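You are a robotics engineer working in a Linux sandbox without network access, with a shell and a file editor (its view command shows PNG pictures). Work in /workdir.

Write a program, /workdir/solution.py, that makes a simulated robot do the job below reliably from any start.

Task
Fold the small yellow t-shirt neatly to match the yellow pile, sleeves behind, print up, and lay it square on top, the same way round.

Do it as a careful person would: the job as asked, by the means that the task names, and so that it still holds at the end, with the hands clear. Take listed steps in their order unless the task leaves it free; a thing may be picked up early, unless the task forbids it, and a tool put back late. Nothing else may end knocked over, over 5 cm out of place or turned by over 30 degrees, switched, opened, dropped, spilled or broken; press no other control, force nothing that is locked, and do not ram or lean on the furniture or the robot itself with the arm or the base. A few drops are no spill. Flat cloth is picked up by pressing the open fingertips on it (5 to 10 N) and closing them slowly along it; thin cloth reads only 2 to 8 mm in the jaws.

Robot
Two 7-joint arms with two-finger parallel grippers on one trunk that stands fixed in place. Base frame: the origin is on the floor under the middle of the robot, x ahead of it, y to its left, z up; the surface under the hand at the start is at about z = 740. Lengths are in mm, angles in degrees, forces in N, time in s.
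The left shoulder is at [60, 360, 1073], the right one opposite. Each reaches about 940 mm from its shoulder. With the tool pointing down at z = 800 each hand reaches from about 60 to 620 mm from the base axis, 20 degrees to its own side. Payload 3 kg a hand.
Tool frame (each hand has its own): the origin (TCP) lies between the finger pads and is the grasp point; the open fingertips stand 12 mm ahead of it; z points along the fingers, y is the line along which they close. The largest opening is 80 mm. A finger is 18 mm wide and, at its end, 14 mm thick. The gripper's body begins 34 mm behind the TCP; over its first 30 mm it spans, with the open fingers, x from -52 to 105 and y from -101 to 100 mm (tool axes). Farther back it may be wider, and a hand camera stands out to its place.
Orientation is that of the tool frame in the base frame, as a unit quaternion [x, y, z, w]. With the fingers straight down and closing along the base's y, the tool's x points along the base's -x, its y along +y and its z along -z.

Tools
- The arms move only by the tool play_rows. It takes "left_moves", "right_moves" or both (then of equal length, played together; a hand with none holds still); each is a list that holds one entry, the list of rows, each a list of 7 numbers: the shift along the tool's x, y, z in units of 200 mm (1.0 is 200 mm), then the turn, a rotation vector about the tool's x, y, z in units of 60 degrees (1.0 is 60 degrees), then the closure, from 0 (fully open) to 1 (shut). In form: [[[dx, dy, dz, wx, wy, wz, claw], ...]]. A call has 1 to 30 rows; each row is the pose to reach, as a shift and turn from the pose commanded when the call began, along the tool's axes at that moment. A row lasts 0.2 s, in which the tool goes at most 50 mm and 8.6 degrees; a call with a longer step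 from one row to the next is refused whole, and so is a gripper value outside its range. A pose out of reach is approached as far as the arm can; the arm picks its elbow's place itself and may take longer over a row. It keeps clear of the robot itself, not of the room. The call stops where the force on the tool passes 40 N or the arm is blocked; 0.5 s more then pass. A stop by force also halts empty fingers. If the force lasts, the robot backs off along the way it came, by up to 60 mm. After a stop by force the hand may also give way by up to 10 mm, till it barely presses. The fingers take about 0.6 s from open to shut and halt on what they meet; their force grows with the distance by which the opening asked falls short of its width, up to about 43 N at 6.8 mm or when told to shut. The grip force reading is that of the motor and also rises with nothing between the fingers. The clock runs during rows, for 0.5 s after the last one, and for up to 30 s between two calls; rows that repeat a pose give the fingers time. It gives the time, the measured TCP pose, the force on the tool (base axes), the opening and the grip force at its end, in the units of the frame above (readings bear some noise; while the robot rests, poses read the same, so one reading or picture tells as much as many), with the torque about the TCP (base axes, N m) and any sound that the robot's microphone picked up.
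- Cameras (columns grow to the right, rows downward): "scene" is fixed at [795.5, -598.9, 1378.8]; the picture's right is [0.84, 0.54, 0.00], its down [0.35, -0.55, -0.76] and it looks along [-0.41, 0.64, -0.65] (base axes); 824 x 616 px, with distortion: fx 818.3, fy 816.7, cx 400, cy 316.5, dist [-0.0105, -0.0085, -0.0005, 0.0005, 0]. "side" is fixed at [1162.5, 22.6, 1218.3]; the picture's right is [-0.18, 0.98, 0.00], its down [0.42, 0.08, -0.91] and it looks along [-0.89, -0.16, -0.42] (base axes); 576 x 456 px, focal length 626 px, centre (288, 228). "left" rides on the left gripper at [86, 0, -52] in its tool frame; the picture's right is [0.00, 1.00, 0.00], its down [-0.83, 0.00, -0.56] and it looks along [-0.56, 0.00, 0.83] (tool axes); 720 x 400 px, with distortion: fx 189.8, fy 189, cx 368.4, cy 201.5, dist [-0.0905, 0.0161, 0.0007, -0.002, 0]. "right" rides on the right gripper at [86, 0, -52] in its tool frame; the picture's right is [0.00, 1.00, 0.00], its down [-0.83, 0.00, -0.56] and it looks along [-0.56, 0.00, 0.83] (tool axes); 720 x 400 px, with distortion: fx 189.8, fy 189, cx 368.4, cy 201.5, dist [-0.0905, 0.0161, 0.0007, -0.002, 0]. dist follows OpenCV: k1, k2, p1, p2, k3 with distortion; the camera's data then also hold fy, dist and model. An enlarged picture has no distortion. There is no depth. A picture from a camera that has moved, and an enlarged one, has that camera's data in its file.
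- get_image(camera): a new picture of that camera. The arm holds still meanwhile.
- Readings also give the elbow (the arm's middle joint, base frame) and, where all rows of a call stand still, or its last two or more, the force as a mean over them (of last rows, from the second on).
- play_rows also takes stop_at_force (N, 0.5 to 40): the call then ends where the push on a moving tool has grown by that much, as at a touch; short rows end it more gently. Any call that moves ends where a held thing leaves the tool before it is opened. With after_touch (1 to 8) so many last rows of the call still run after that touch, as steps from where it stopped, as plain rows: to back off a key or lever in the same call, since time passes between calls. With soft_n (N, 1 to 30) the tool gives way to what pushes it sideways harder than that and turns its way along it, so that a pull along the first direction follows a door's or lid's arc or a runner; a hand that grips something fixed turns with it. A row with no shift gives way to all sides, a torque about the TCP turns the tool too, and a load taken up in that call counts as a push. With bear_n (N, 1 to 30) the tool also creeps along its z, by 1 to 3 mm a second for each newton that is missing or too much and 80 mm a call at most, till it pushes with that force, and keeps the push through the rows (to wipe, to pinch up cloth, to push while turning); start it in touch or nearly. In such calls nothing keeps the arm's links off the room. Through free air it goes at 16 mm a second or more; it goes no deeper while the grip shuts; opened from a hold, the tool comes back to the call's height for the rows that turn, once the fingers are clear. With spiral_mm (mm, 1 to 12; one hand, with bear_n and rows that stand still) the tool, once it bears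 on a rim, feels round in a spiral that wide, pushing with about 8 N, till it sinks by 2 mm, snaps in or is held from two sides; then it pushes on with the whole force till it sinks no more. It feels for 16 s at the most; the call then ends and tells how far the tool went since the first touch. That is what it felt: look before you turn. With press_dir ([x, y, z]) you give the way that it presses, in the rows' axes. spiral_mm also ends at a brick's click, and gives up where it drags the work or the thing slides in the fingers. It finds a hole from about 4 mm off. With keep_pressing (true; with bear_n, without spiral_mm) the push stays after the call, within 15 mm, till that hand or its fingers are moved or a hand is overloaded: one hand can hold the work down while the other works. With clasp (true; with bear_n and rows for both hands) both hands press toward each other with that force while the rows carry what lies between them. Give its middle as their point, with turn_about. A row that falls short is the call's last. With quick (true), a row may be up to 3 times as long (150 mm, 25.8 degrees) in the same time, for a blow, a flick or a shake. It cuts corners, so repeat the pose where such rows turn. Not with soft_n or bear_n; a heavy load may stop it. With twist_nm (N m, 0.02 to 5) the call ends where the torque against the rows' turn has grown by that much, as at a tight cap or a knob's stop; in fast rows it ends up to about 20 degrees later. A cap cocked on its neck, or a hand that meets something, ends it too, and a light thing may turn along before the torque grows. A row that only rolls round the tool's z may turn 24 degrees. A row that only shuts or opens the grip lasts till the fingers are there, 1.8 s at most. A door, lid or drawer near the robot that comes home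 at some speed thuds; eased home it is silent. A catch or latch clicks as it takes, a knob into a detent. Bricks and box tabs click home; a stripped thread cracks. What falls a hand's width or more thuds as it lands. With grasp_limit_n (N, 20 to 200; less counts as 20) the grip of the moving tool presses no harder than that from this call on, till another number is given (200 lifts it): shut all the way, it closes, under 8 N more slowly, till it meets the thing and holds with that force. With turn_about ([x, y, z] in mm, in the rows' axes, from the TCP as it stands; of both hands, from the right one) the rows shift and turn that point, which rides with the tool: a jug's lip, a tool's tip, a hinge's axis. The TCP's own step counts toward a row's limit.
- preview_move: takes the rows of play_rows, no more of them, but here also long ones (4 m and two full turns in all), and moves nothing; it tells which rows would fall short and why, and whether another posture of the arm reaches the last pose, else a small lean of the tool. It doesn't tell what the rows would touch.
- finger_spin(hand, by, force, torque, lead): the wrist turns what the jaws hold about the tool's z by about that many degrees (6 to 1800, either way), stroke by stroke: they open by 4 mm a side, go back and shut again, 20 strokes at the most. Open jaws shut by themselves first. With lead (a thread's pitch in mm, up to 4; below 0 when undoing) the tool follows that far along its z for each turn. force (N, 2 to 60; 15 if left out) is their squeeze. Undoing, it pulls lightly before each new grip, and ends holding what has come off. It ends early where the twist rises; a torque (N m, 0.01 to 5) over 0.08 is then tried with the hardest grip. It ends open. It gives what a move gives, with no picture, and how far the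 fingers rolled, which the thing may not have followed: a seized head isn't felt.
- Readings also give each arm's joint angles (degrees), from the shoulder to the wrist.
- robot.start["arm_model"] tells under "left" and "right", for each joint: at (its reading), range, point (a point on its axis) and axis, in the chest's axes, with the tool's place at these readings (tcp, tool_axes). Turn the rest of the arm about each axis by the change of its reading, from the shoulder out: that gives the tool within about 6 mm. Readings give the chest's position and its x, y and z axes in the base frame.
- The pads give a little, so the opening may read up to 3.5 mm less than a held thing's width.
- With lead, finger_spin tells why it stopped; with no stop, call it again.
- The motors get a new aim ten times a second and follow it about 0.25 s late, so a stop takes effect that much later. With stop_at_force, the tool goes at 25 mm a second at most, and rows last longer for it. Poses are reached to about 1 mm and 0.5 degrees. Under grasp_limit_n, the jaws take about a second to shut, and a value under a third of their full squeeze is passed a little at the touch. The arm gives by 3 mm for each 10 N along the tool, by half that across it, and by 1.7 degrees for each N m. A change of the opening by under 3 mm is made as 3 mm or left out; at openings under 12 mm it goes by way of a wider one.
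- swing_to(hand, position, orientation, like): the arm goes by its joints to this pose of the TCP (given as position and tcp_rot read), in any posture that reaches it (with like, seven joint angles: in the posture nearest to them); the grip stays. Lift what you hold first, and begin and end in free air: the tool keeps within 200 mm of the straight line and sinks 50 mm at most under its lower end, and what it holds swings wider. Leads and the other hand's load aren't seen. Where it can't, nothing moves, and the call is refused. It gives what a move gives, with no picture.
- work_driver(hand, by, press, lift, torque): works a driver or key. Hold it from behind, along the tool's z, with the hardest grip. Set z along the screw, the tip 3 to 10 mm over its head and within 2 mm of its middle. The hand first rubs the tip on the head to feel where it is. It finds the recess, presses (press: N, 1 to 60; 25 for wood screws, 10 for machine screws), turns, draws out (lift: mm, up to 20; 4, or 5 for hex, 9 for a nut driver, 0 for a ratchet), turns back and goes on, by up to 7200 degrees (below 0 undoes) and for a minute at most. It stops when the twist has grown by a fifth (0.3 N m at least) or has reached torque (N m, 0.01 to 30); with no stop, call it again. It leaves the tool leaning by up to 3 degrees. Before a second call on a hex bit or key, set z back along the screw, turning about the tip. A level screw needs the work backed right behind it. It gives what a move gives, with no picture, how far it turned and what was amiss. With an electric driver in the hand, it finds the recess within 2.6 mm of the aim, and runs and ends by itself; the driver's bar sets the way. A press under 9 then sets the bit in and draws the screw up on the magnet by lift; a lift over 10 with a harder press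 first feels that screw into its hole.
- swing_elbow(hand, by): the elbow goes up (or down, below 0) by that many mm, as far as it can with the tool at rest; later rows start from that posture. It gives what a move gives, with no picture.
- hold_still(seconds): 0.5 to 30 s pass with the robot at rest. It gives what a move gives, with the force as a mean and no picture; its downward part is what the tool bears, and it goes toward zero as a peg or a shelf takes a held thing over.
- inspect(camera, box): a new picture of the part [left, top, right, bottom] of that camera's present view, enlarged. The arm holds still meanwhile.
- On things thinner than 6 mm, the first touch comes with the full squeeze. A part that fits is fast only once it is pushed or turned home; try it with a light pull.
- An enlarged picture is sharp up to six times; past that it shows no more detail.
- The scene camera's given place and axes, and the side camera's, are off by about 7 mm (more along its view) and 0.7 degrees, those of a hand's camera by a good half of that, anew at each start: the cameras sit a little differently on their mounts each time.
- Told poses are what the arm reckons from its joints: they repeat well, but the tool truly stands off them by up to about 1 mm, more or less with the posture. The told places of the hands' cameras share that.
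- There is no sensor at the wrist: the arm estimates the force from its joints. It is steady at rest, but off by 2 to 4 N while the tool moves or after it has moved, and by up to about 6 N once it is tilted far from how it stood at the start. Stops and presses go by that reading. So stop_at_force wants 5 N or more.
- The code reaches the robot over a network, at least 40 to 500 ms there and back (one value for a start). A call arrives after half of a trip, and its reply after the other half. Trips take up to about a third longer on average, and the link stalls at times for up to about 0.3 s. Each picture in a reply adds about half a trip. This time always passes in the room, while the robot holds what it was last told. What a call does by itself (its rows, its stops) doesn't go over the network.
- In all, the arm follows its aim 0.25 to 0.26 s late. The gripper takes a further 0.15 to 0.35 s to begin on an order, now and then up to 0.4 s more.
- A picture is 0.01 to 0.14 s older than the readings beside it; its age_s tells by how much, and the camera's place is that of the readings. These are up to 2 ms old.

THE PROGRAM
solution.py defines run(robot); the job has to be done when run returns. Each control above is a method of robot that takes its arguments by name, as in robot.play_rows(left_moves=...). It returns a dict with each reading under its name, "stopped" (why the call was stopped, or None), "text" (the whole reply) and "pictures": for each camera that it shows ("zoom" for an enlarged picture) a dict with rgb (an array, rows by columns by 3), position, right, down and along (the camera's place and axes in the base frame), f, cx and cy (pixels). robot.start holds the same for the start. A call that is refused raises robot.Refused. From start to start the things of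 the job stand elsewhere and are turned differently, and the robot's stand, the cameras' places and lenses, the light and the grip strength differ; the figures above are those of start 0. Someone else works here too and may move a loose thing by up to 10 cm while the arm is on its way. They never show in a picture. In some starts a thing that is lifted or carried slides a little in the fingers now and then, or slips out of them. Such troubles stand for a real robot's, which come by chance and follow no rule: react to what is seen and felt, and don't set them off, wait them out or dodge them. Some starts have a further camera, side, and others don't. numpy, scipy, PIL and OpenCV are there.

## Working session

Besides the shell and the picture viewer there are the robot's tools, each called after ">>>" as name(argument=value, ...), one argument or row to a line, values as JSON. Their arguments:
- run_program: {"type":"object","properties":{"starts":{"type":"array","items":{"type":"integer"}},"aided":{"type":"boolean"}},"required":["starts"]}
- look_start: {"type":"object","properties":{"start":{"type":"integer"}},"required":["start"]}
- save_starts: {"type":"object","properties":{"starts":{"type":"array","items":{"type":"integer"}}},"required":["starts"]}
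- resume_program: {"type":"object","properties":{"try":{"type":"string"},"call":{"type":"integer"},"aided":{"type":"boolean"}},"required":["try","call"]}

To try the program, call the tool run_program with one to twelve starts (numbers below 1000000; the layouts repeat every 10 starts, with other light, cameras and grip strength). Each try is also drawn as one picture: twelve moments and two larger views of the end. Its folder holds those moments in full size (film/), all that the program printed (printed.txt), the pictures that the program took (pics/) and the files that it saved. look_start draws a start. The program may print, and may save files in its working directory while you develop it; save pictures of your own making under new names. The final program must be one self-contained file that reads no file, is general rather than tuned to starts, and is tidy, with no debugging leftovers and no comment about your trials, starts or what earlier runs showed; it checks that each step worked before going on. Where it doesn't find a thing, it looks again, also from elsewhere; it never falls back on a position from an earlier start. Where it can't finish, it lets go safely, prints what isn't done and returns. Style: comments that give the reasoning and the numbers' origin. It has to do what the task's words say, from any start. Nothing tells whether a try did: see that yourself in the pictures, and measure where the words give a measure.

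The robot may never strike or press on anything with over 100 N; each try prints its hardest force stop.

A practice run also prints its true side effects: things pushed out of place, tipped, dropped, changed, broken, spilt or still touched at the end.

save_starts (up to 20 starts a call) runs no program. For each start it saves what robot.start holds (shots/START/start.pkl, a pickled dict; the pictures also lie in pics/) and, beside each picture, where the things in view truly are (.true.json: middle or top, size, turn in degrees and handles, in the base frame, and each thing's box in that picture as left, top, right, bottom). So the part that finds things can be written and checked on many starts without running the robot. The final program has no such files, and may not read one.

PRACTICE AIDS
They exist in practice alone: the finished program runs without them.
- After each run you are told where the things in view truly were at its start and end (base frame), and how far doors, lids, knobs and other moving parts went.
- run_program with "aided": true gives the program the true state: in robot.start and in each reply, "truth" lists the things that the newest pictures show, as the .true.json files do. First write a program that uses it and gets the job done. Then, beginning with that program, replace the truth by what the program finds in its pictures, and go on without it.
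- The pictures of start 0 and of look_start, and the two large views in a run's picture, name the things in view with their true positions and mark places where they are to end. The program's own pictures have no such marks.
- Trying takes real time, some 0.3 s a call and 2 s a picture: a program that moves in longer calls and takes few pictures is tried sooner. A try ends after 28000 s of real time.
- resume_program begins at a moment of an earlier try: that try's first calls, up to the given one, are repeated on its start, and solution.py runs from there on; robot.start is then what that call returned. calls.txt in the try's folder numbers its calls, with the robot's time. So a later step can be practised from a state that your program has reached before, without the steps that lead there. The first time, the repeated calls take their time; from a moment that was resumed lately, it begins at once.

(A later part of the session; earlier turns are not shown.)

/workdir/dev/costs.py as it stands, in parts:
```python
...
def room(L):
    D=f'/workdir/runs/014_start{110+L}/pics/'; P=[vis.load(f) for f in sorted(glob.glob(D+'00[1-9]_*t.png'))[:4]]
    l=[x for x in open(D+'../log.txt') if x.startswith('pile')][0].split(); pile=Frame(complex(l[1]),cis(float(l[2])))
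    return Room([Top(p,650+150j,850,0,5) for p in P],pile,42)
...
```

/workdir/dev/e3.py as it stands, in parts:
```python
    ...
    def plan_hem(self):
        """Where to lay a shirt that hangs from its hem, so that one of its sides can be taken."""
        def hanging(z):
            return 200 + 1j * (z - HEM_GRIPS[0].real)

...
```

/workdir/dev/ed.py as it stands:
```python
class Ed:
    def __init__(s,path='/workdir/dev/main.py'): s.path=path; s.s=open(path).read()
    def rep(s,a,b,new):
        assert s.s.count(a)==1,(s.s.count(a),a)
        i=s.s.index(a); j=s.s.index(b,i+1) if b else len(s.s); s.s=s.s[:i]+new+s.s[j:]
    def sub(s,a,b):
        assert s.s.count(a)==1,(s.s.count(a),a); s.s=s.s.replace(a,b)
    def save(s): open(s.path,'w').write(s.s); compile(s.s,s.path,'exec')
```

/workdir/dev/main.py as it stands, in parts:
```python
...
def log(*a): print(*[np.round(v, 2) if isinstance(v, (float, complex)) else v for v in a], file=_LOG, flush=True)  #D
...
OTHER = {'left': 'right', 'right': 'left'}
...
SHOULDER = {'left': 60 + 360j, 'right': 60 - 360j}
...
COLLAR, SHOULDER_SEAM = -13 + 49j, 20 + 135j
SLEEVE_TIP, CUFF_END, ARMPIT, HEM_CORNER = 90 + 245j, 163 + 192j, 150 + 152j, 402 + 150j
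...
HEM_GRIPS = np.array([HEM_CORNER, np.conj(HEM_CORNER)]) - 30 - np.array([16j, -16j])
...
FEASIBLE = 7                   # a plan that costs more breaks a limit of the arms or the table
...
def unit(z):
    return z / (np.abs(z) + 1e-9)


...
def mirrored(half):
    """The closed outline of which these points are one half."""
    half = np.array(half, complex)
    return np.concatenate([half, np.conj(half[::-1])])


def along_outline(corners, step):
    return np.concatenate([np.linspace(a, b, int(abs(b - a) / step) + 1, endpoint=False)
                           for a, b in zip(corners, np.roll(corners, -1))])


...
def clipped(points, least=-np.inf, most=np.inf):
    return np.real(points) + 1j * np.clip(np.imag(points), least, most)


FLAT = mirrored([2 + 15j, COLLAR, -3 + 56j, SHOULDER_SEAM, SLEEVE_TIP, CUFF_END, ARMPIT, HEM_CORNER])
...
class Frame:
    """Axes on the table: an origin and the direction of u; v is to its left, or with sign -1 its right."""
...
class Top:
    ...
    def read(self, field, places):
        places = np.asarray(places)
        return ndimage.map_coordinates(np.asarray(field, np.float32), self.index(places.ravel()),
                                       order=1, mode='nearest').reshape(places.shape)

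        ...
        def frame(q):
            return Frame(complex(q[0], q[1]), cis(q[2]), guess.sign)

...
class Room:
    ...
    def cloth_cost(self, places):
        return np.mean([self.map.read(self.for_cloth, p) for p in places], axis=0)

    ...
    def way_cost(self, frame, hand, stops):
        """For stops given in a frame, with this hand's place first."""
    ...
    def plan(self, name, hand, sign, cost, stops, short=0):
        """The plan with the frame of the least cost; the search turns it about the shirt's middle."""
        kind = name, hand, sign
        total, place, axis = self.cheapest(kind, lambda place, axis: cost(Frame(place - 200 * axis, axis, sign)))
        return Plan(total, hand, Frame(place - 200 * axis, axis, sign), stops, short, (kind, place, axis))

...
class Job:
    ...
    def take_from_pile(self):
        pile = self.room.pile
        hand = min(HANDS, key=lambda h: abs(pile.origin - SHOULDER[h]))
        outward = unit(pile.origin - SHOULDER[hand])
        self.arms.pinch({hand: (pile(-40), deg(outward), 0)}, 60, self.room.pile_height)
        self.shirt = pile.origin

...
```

View /workdir/w/m.png

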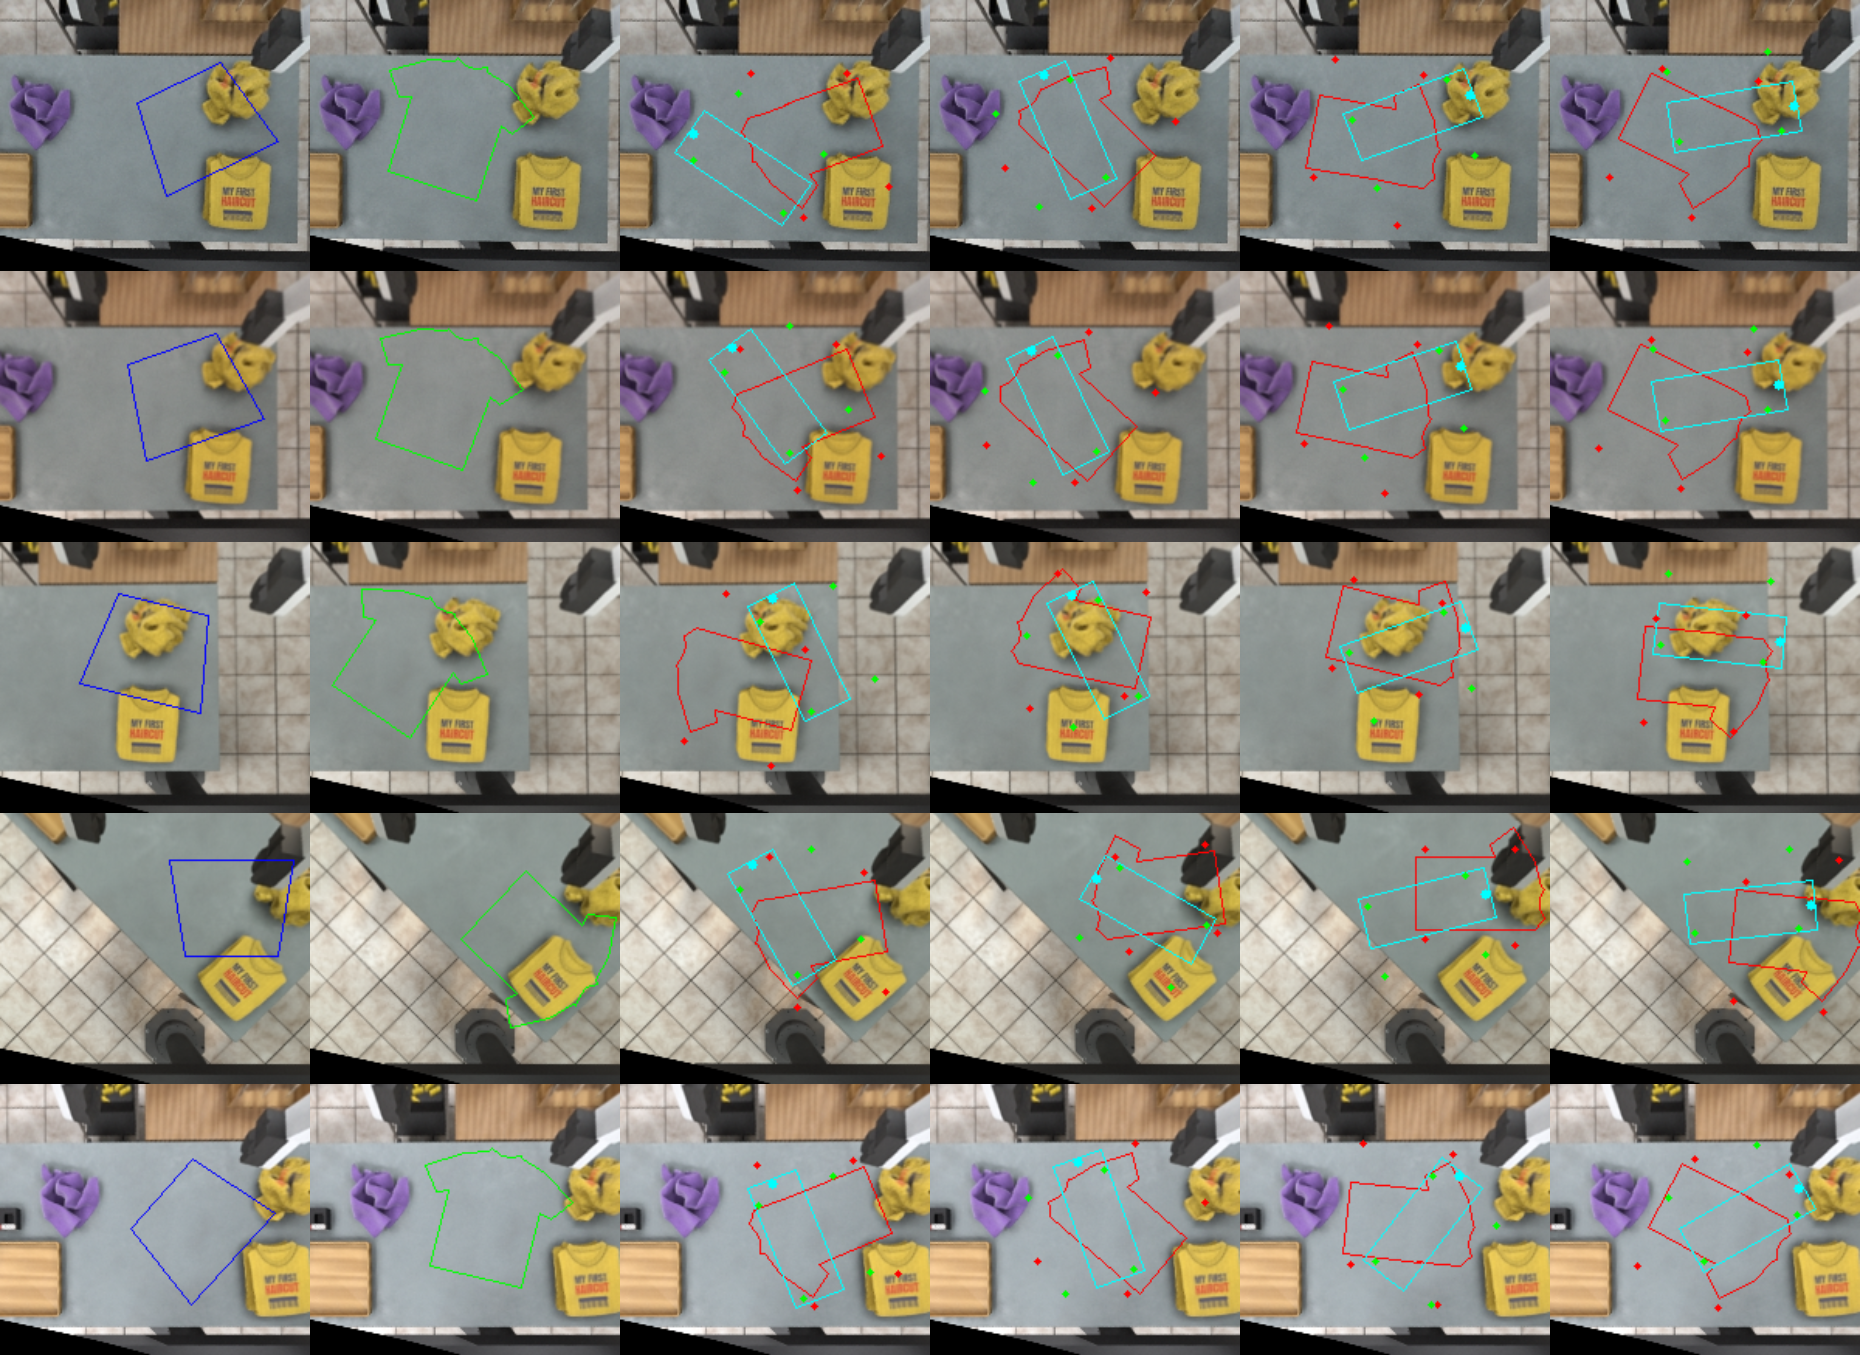

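```bash
cd /workdir/dev; cat > e4.py <<'EOF'
from ed import Ed
e=Ed()
e.sub("local = (own - other) / unit(other - SHOULDER[OTHER[hand]])","local = (own - other) * np.conj(unit(other - SHOULDER[OTHER[hand]]))")
e.rep("        self.for_cloth = sum(","        # Fingers reach 45","""        self.for_cloth = [np.logaddexp(0, (5 - self.to_edge) / 12),
                          np.logaddexp(0, (15 - to_pile) / 10) + 2.5 * np.logaddexp(0, (20 - self.to_things) / 12)]
""")
e.rep("    def cloth_cost(self, places):","    def low_cost",'''    def cloth_cost(self, frame, outline, care=1):
        """For a piece of cloth lying in a frame; `care` weighs its touching anything."""
        points = along_outline(outline, 90)
        places = np.array([frame(z) for z in np.append(points, (points[::3] + points.mean()) / 2)])
        overhang, overlap = (self.map.read(field, places) for field in self.for_cloth)
        return 4 * overhang.mean(0) + care * (4 * overlap.mean(0) + 0.5 * overlap.max(0))

''')
e.sub("total += self.cloth_cost([end - way * (back + side) for back in (80, 200, 320, 460) for side in (50j, -50j)])",
      "total += self.cloth_cost(Frame(end, -way), mirrored([80 + 50j, 460 + 50j]))")
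e.sub("self.cloth_cost([frame(z) for z in clipped(shape, far + cut, high - short)])","self.cloth_cost(frame, clipped(shape, far + cut, high - short))")
e.sub("""            strip = [frame(u + middle + v) for u in (0, 130, 270, 400) for v in (-100j, 100j)]
            return (self.way_cost(frame, hand, [stops[0], stops[2], stops[-1]]) + 2 * self.cloth_cost(strip)
""","""            return (self.way_cost(frame, hand, [stops[0], stops[2], stops[-1]])
                    + self.cloth_cost(frame, middle + mirrored([-10 + 90j, 400 + 85j]), 4)
""")
e.sub("shape = 200 + np.array([-half, 0, half, 160 - 150j, -150j, -160 - 150j, 140 - 310j, -310j, -140 - 310j])","shape = 200 + np.array([-half, half, 145 - 310j, -145 - 310j])")
e.sub("['left', [1, -1], shape[[0, 2]], shape,"[1:],"'left', [1, -1], shape[:2], shape,")
e.sub("""        shape = hanging(np.append(FLAT, [200, 275 + 150j, 275 - 150j, 402]))
""","")
e.sub("hanging(HEM_GRIPS), shape, sequel","hanging(HEM_GRIPS), hanging(FLAT), sequel")
e.sub("ONE_SIDE_IN = clipped(np.append(FLAT, [200, 275 + 150j, 275 - 150j, 402]), most=85)","ONE_SIDE_IN = np.array([-10 + 85j, 402 + 78j, *np.conj([HEM_CORNER, ARMPIT, CUFF_END, SLEEVE_TIP, SHOULDER_SEAM])])")
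e.save()
EOF
python3 e4.py; cd /workdir; python3 dev/costs.py 1 2 3 6 8
```

```text
1 ends 5.7 v-340 hem 3.7 v-415 | l+1 side 4.1 v-275 s0 drape 3.8; l-1 side 2.9 v-275 s0 drape 2.3; r+1 side 2.9 v-275 s0 drape 1.8; r-1 side 2.1 v-275 s0 drape 3.5;
2 ends 5.5 v-340 hem 4.0 v-415 | l+1 side 4.7 v-225 s60 drape 5.5; l-1 side 2.4 v-275 s0 drape 4.4; r+1 side 3.5 v-275 s0 drape 2.5; r-1 side 2.8 v-275 s0 drape 4.5;
3 ends 13.1 v-340 hem 9.4 v-415 | l+1 side 8.8 v-175 s85 drape 10.4; l-1 side 6.3 v-225 s0 drape 13.3; r+1 side 7.5 v-175 s85 drape 11.0; r-1 side 10.6 v-175 s85 drape 34.9;
6 ends 11.8 v-270 hem 14.6 v-415 | l+1 side 7.2 v-225 s60 drape 17.0; l-1 side 6.6 v-175 s85 drape 9.7; r+1 side 6.5 v-175 s85 drape 4.1; r-1 side 8.4 v-275 s0 drape 21.3;
8 ends 6.2 v-340 hem 4.2 v-415 | l+1 side 4.0 v-225 s0 drape 6.2; l-1 side 1.2 v-275 s0 drape 5.8; r+1 side 2.3 v-275 s0 drape 2.5; r-1 side 3.1 v-275 s0 drape 4.5;
```

View /workdir/w/m.png

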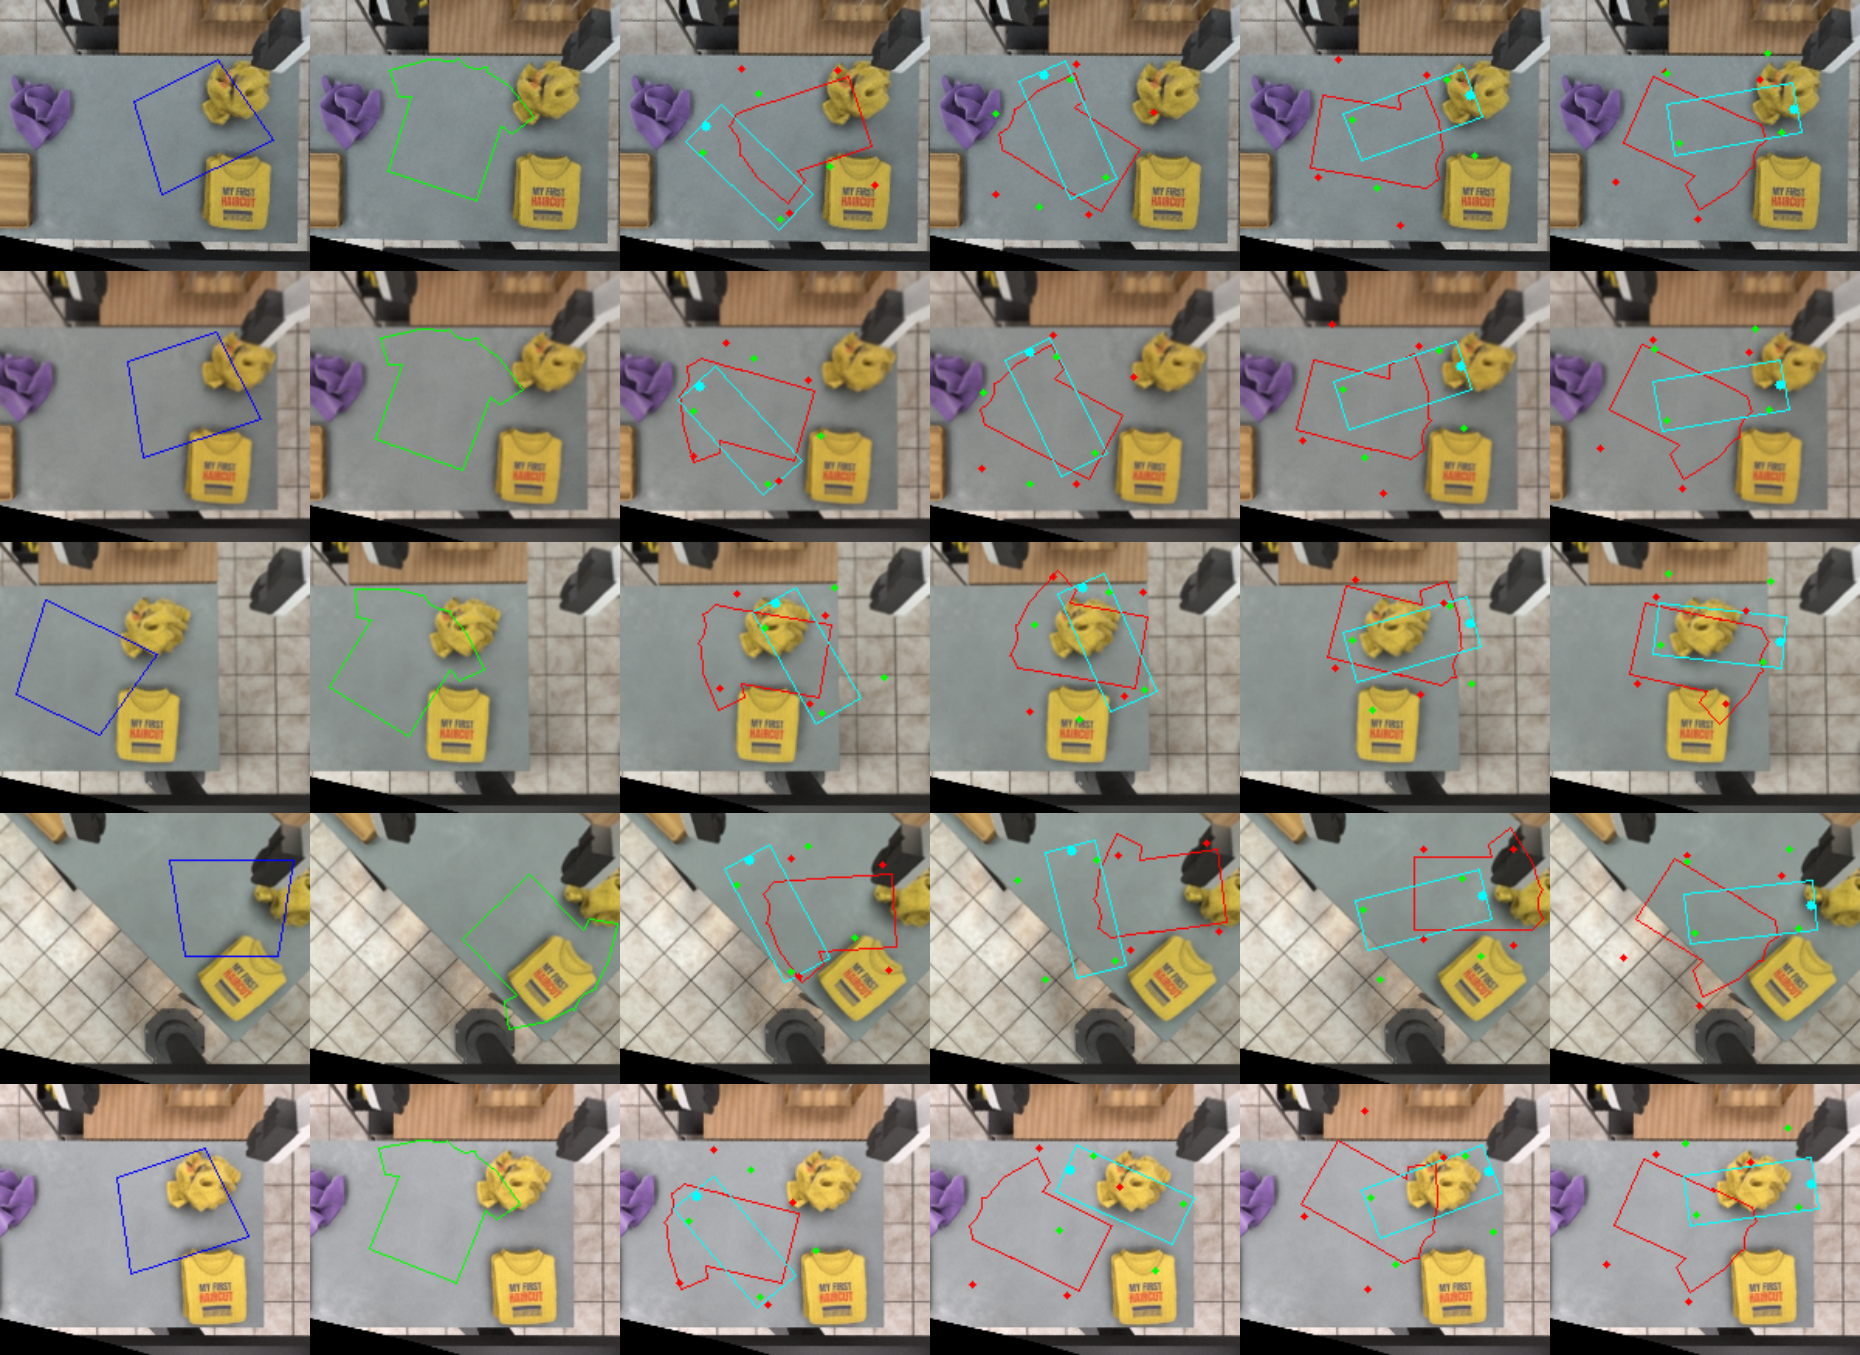

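```bash
cd /workdir/dev; cat > e5.py <<'EOF'
from ed import Ed
e=Ed()
e.sub("""                raise SystemExit  #D
                self.take_from_pile()""","""                self.take_from_pile()""")
e.sub("""                plan = self.room.plan_hem()
""","""                plan = self.room.plan_hem()
                if plan.cost > 1.6 * FEASIBLE:
                    return False
""")
e.save()
EOF
python3 e5.py; cat > mockall.sh <<'EOF'
for s in "$@"; do for fc in "0 1" "1 -1" "1 0"; do
python3 dev/mock.py $s $fc 2>&1 | tail -2 | tr '\n' ' ' | sed 's/The shirt lies folded on the pile./OK/' | cut -c1-150; echo -n " [$fc] "; grep -E "^(lay|waist|MISHAP|REDO)|REACH|room -" w/mock$s/log.txt | awk '/^lay/{printf "%s %s %s v%s s%s; ", $2,$3,substr($4,1,1),$10,$12; next} {printf "%s; ", $0}' | cut -c1-330; done; done
EOF
cd /workdir; timeout 550 bash dev/mockall.sh 40 43 46 42 2>&1 | grep -v '^$'
```

```text
OK 40 cpu 7.6 robot 167 
 [0 1] ends 2.18 l v-340.0 s0; MISHAP the pile has been moved; side 2.1 l v-275.0 s0; drape 0.93 l v-250.0 s0; waist cost 0.31; 
OK 40 cpu 10.2 robot 197 
 [1 -1] ends 2.18 l v-340.0 s0; MISHAP the pile has been moved; hem 1.21 l v-415.0 s0; MISHAP the pile has been moved; side 1.4 r v-275.0 s0; drape 1.37 r v-250.0 s0; waist cost 0.69; 
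OK 40 cpu 9.6 robot 197 
 [1 0] ends 2.18 l v-340.0 s0; MISHAP the pile has been moved; hem 1.21 l v-415.0 s0; MISHAP the pile has been moved; side 1.4 r v-275.0 s0; drape 1.37 r v-250.0 s0; waist cost 0.69; 
Not done: the shirt is not folded and on the pile. 43 cpu 15.3 robot 390 
 [0 1] MISHAP the pile has been moved; MISHAP the pile has been moved; MISHAP the pile has been moved; MISHAP the pile has been moved; MISHAP the pile has been moved; MISHAP the pile has been moved; MISHAP the pile has been moved; MISHAP the pile has been moved;    room -28.35 36 39;    room -24.66 27 29; MISHAP the arms would meet; MI
Not done: the shirt is not folded and on the pile. 43 cpu 15.5 robot 390 
 [1 -1] MISHAP the pile has been moved; MISHAP the pile has been moved; MISHAP the pile has been moved; MISHAP the pile has been moved; MISHAP the pile has been moved; MISHAP the pile has been moved; MISHAP the pile has been moved; MISHAP the pile has been moved;    room -28.35 36 39;    room -24.66 27 29; MISHAP the arms would meet; MI
Not done: the shirt is not folded and on the pile. 43 cpu 13.8 robot 390 
 [1 0] MISHAP the pile has been moved; MISHAP the pile has been moved; MISHAP the pile has been moved; MISHAP the pile has been moved; MISHAP the pile has been moved; MISHAP the pile has been moved; MISHAP the pile has been moved; MISHAP the pile has been moved;    room -28.35 36 39;    room -24.66 27 29; MISHAP the arms would meet; MI
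Not done: the shirt is not folded and on the pile. 46 cpu 27.7 robot 302 
 [0 1] MISHAP the pile has been moved; MISHAP the pile has been moved; MISHAP the pile has been moved; MISHAP the pile has been moved; MISHAP the pile has been moved; MISHAP the pile has been moved; MISHAP the pile has been moved; MISHAP the pile has been moved; MISHAP the pile has been moved; MISHAP the pile has been moved; MISHAP the
Not done: the shirt is not folded and on the pile. 46 cpu 19.9 robot 302 
 [1 -1] MISHAP the pile has been moved; MISHAP the pile has been moved; MISHAP the pile has been moved; MISHAP the pile has been moved; MISHAP the pile has been moved; MISHAP the pile has been moved; MISHAP the pile has been moved; MISHAP the pile has been moved; MISHAP the pile has been moved; MISHAP the pile has been moved; MISHAP the
Not done: the shirt is not folded and on the pile. 46 cpu 18.6 robot 302 
 [1 0] MISHAP the pile has been moved; MISHAP the pile has been moved; MISHAP the pile has been moved; MISHAP the pile has been moved; MISHAP the pile has been moved; MISHAP the pile has been moved; MISHAP the pile has been moved; MISHAP the pile has been moved; MISHAP the pile has been moved; MISHAP the pile has been moved; MISHAP the
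OK 42 cpu 6.0 robot 165 
 [0 1] ends 5.56 l v-340.0 s0; MISHAP the pile has been moved; side 4.72 l v-225.0 s60; drape 5.55 l v-250.0 s0; waist cost 0.67; 
OK 42 cpu 5.9 robot 162 
 [1 -1] ends 5.56 l v-340.0 s0; MISHAP the pile has been moved; side 4.72 l v-225.0 s60; drape 5.55 l v-250.0 s0; waist cost 0.67; 
Not done: the shirt is not folded and on the pile. 42 cpu 19.8 robot 408 
 [1 0] ends 5.56 l v-340.0 s0; MISHAP the pile has been moved; hem 3.98 l v-415.0 s0; MISHAP the pile has been moved; side 2.75 r v-275.0 s0; MISHAP the pile has been moved; ends 6.96 l v-340.0 s0; MISHAP the pile has been moved; hem 5.13 l v-415.0 s0; MISHAP the pile has been moved; side 4.09 r v-275.0 s0; MISHAP the pile has been mov
```

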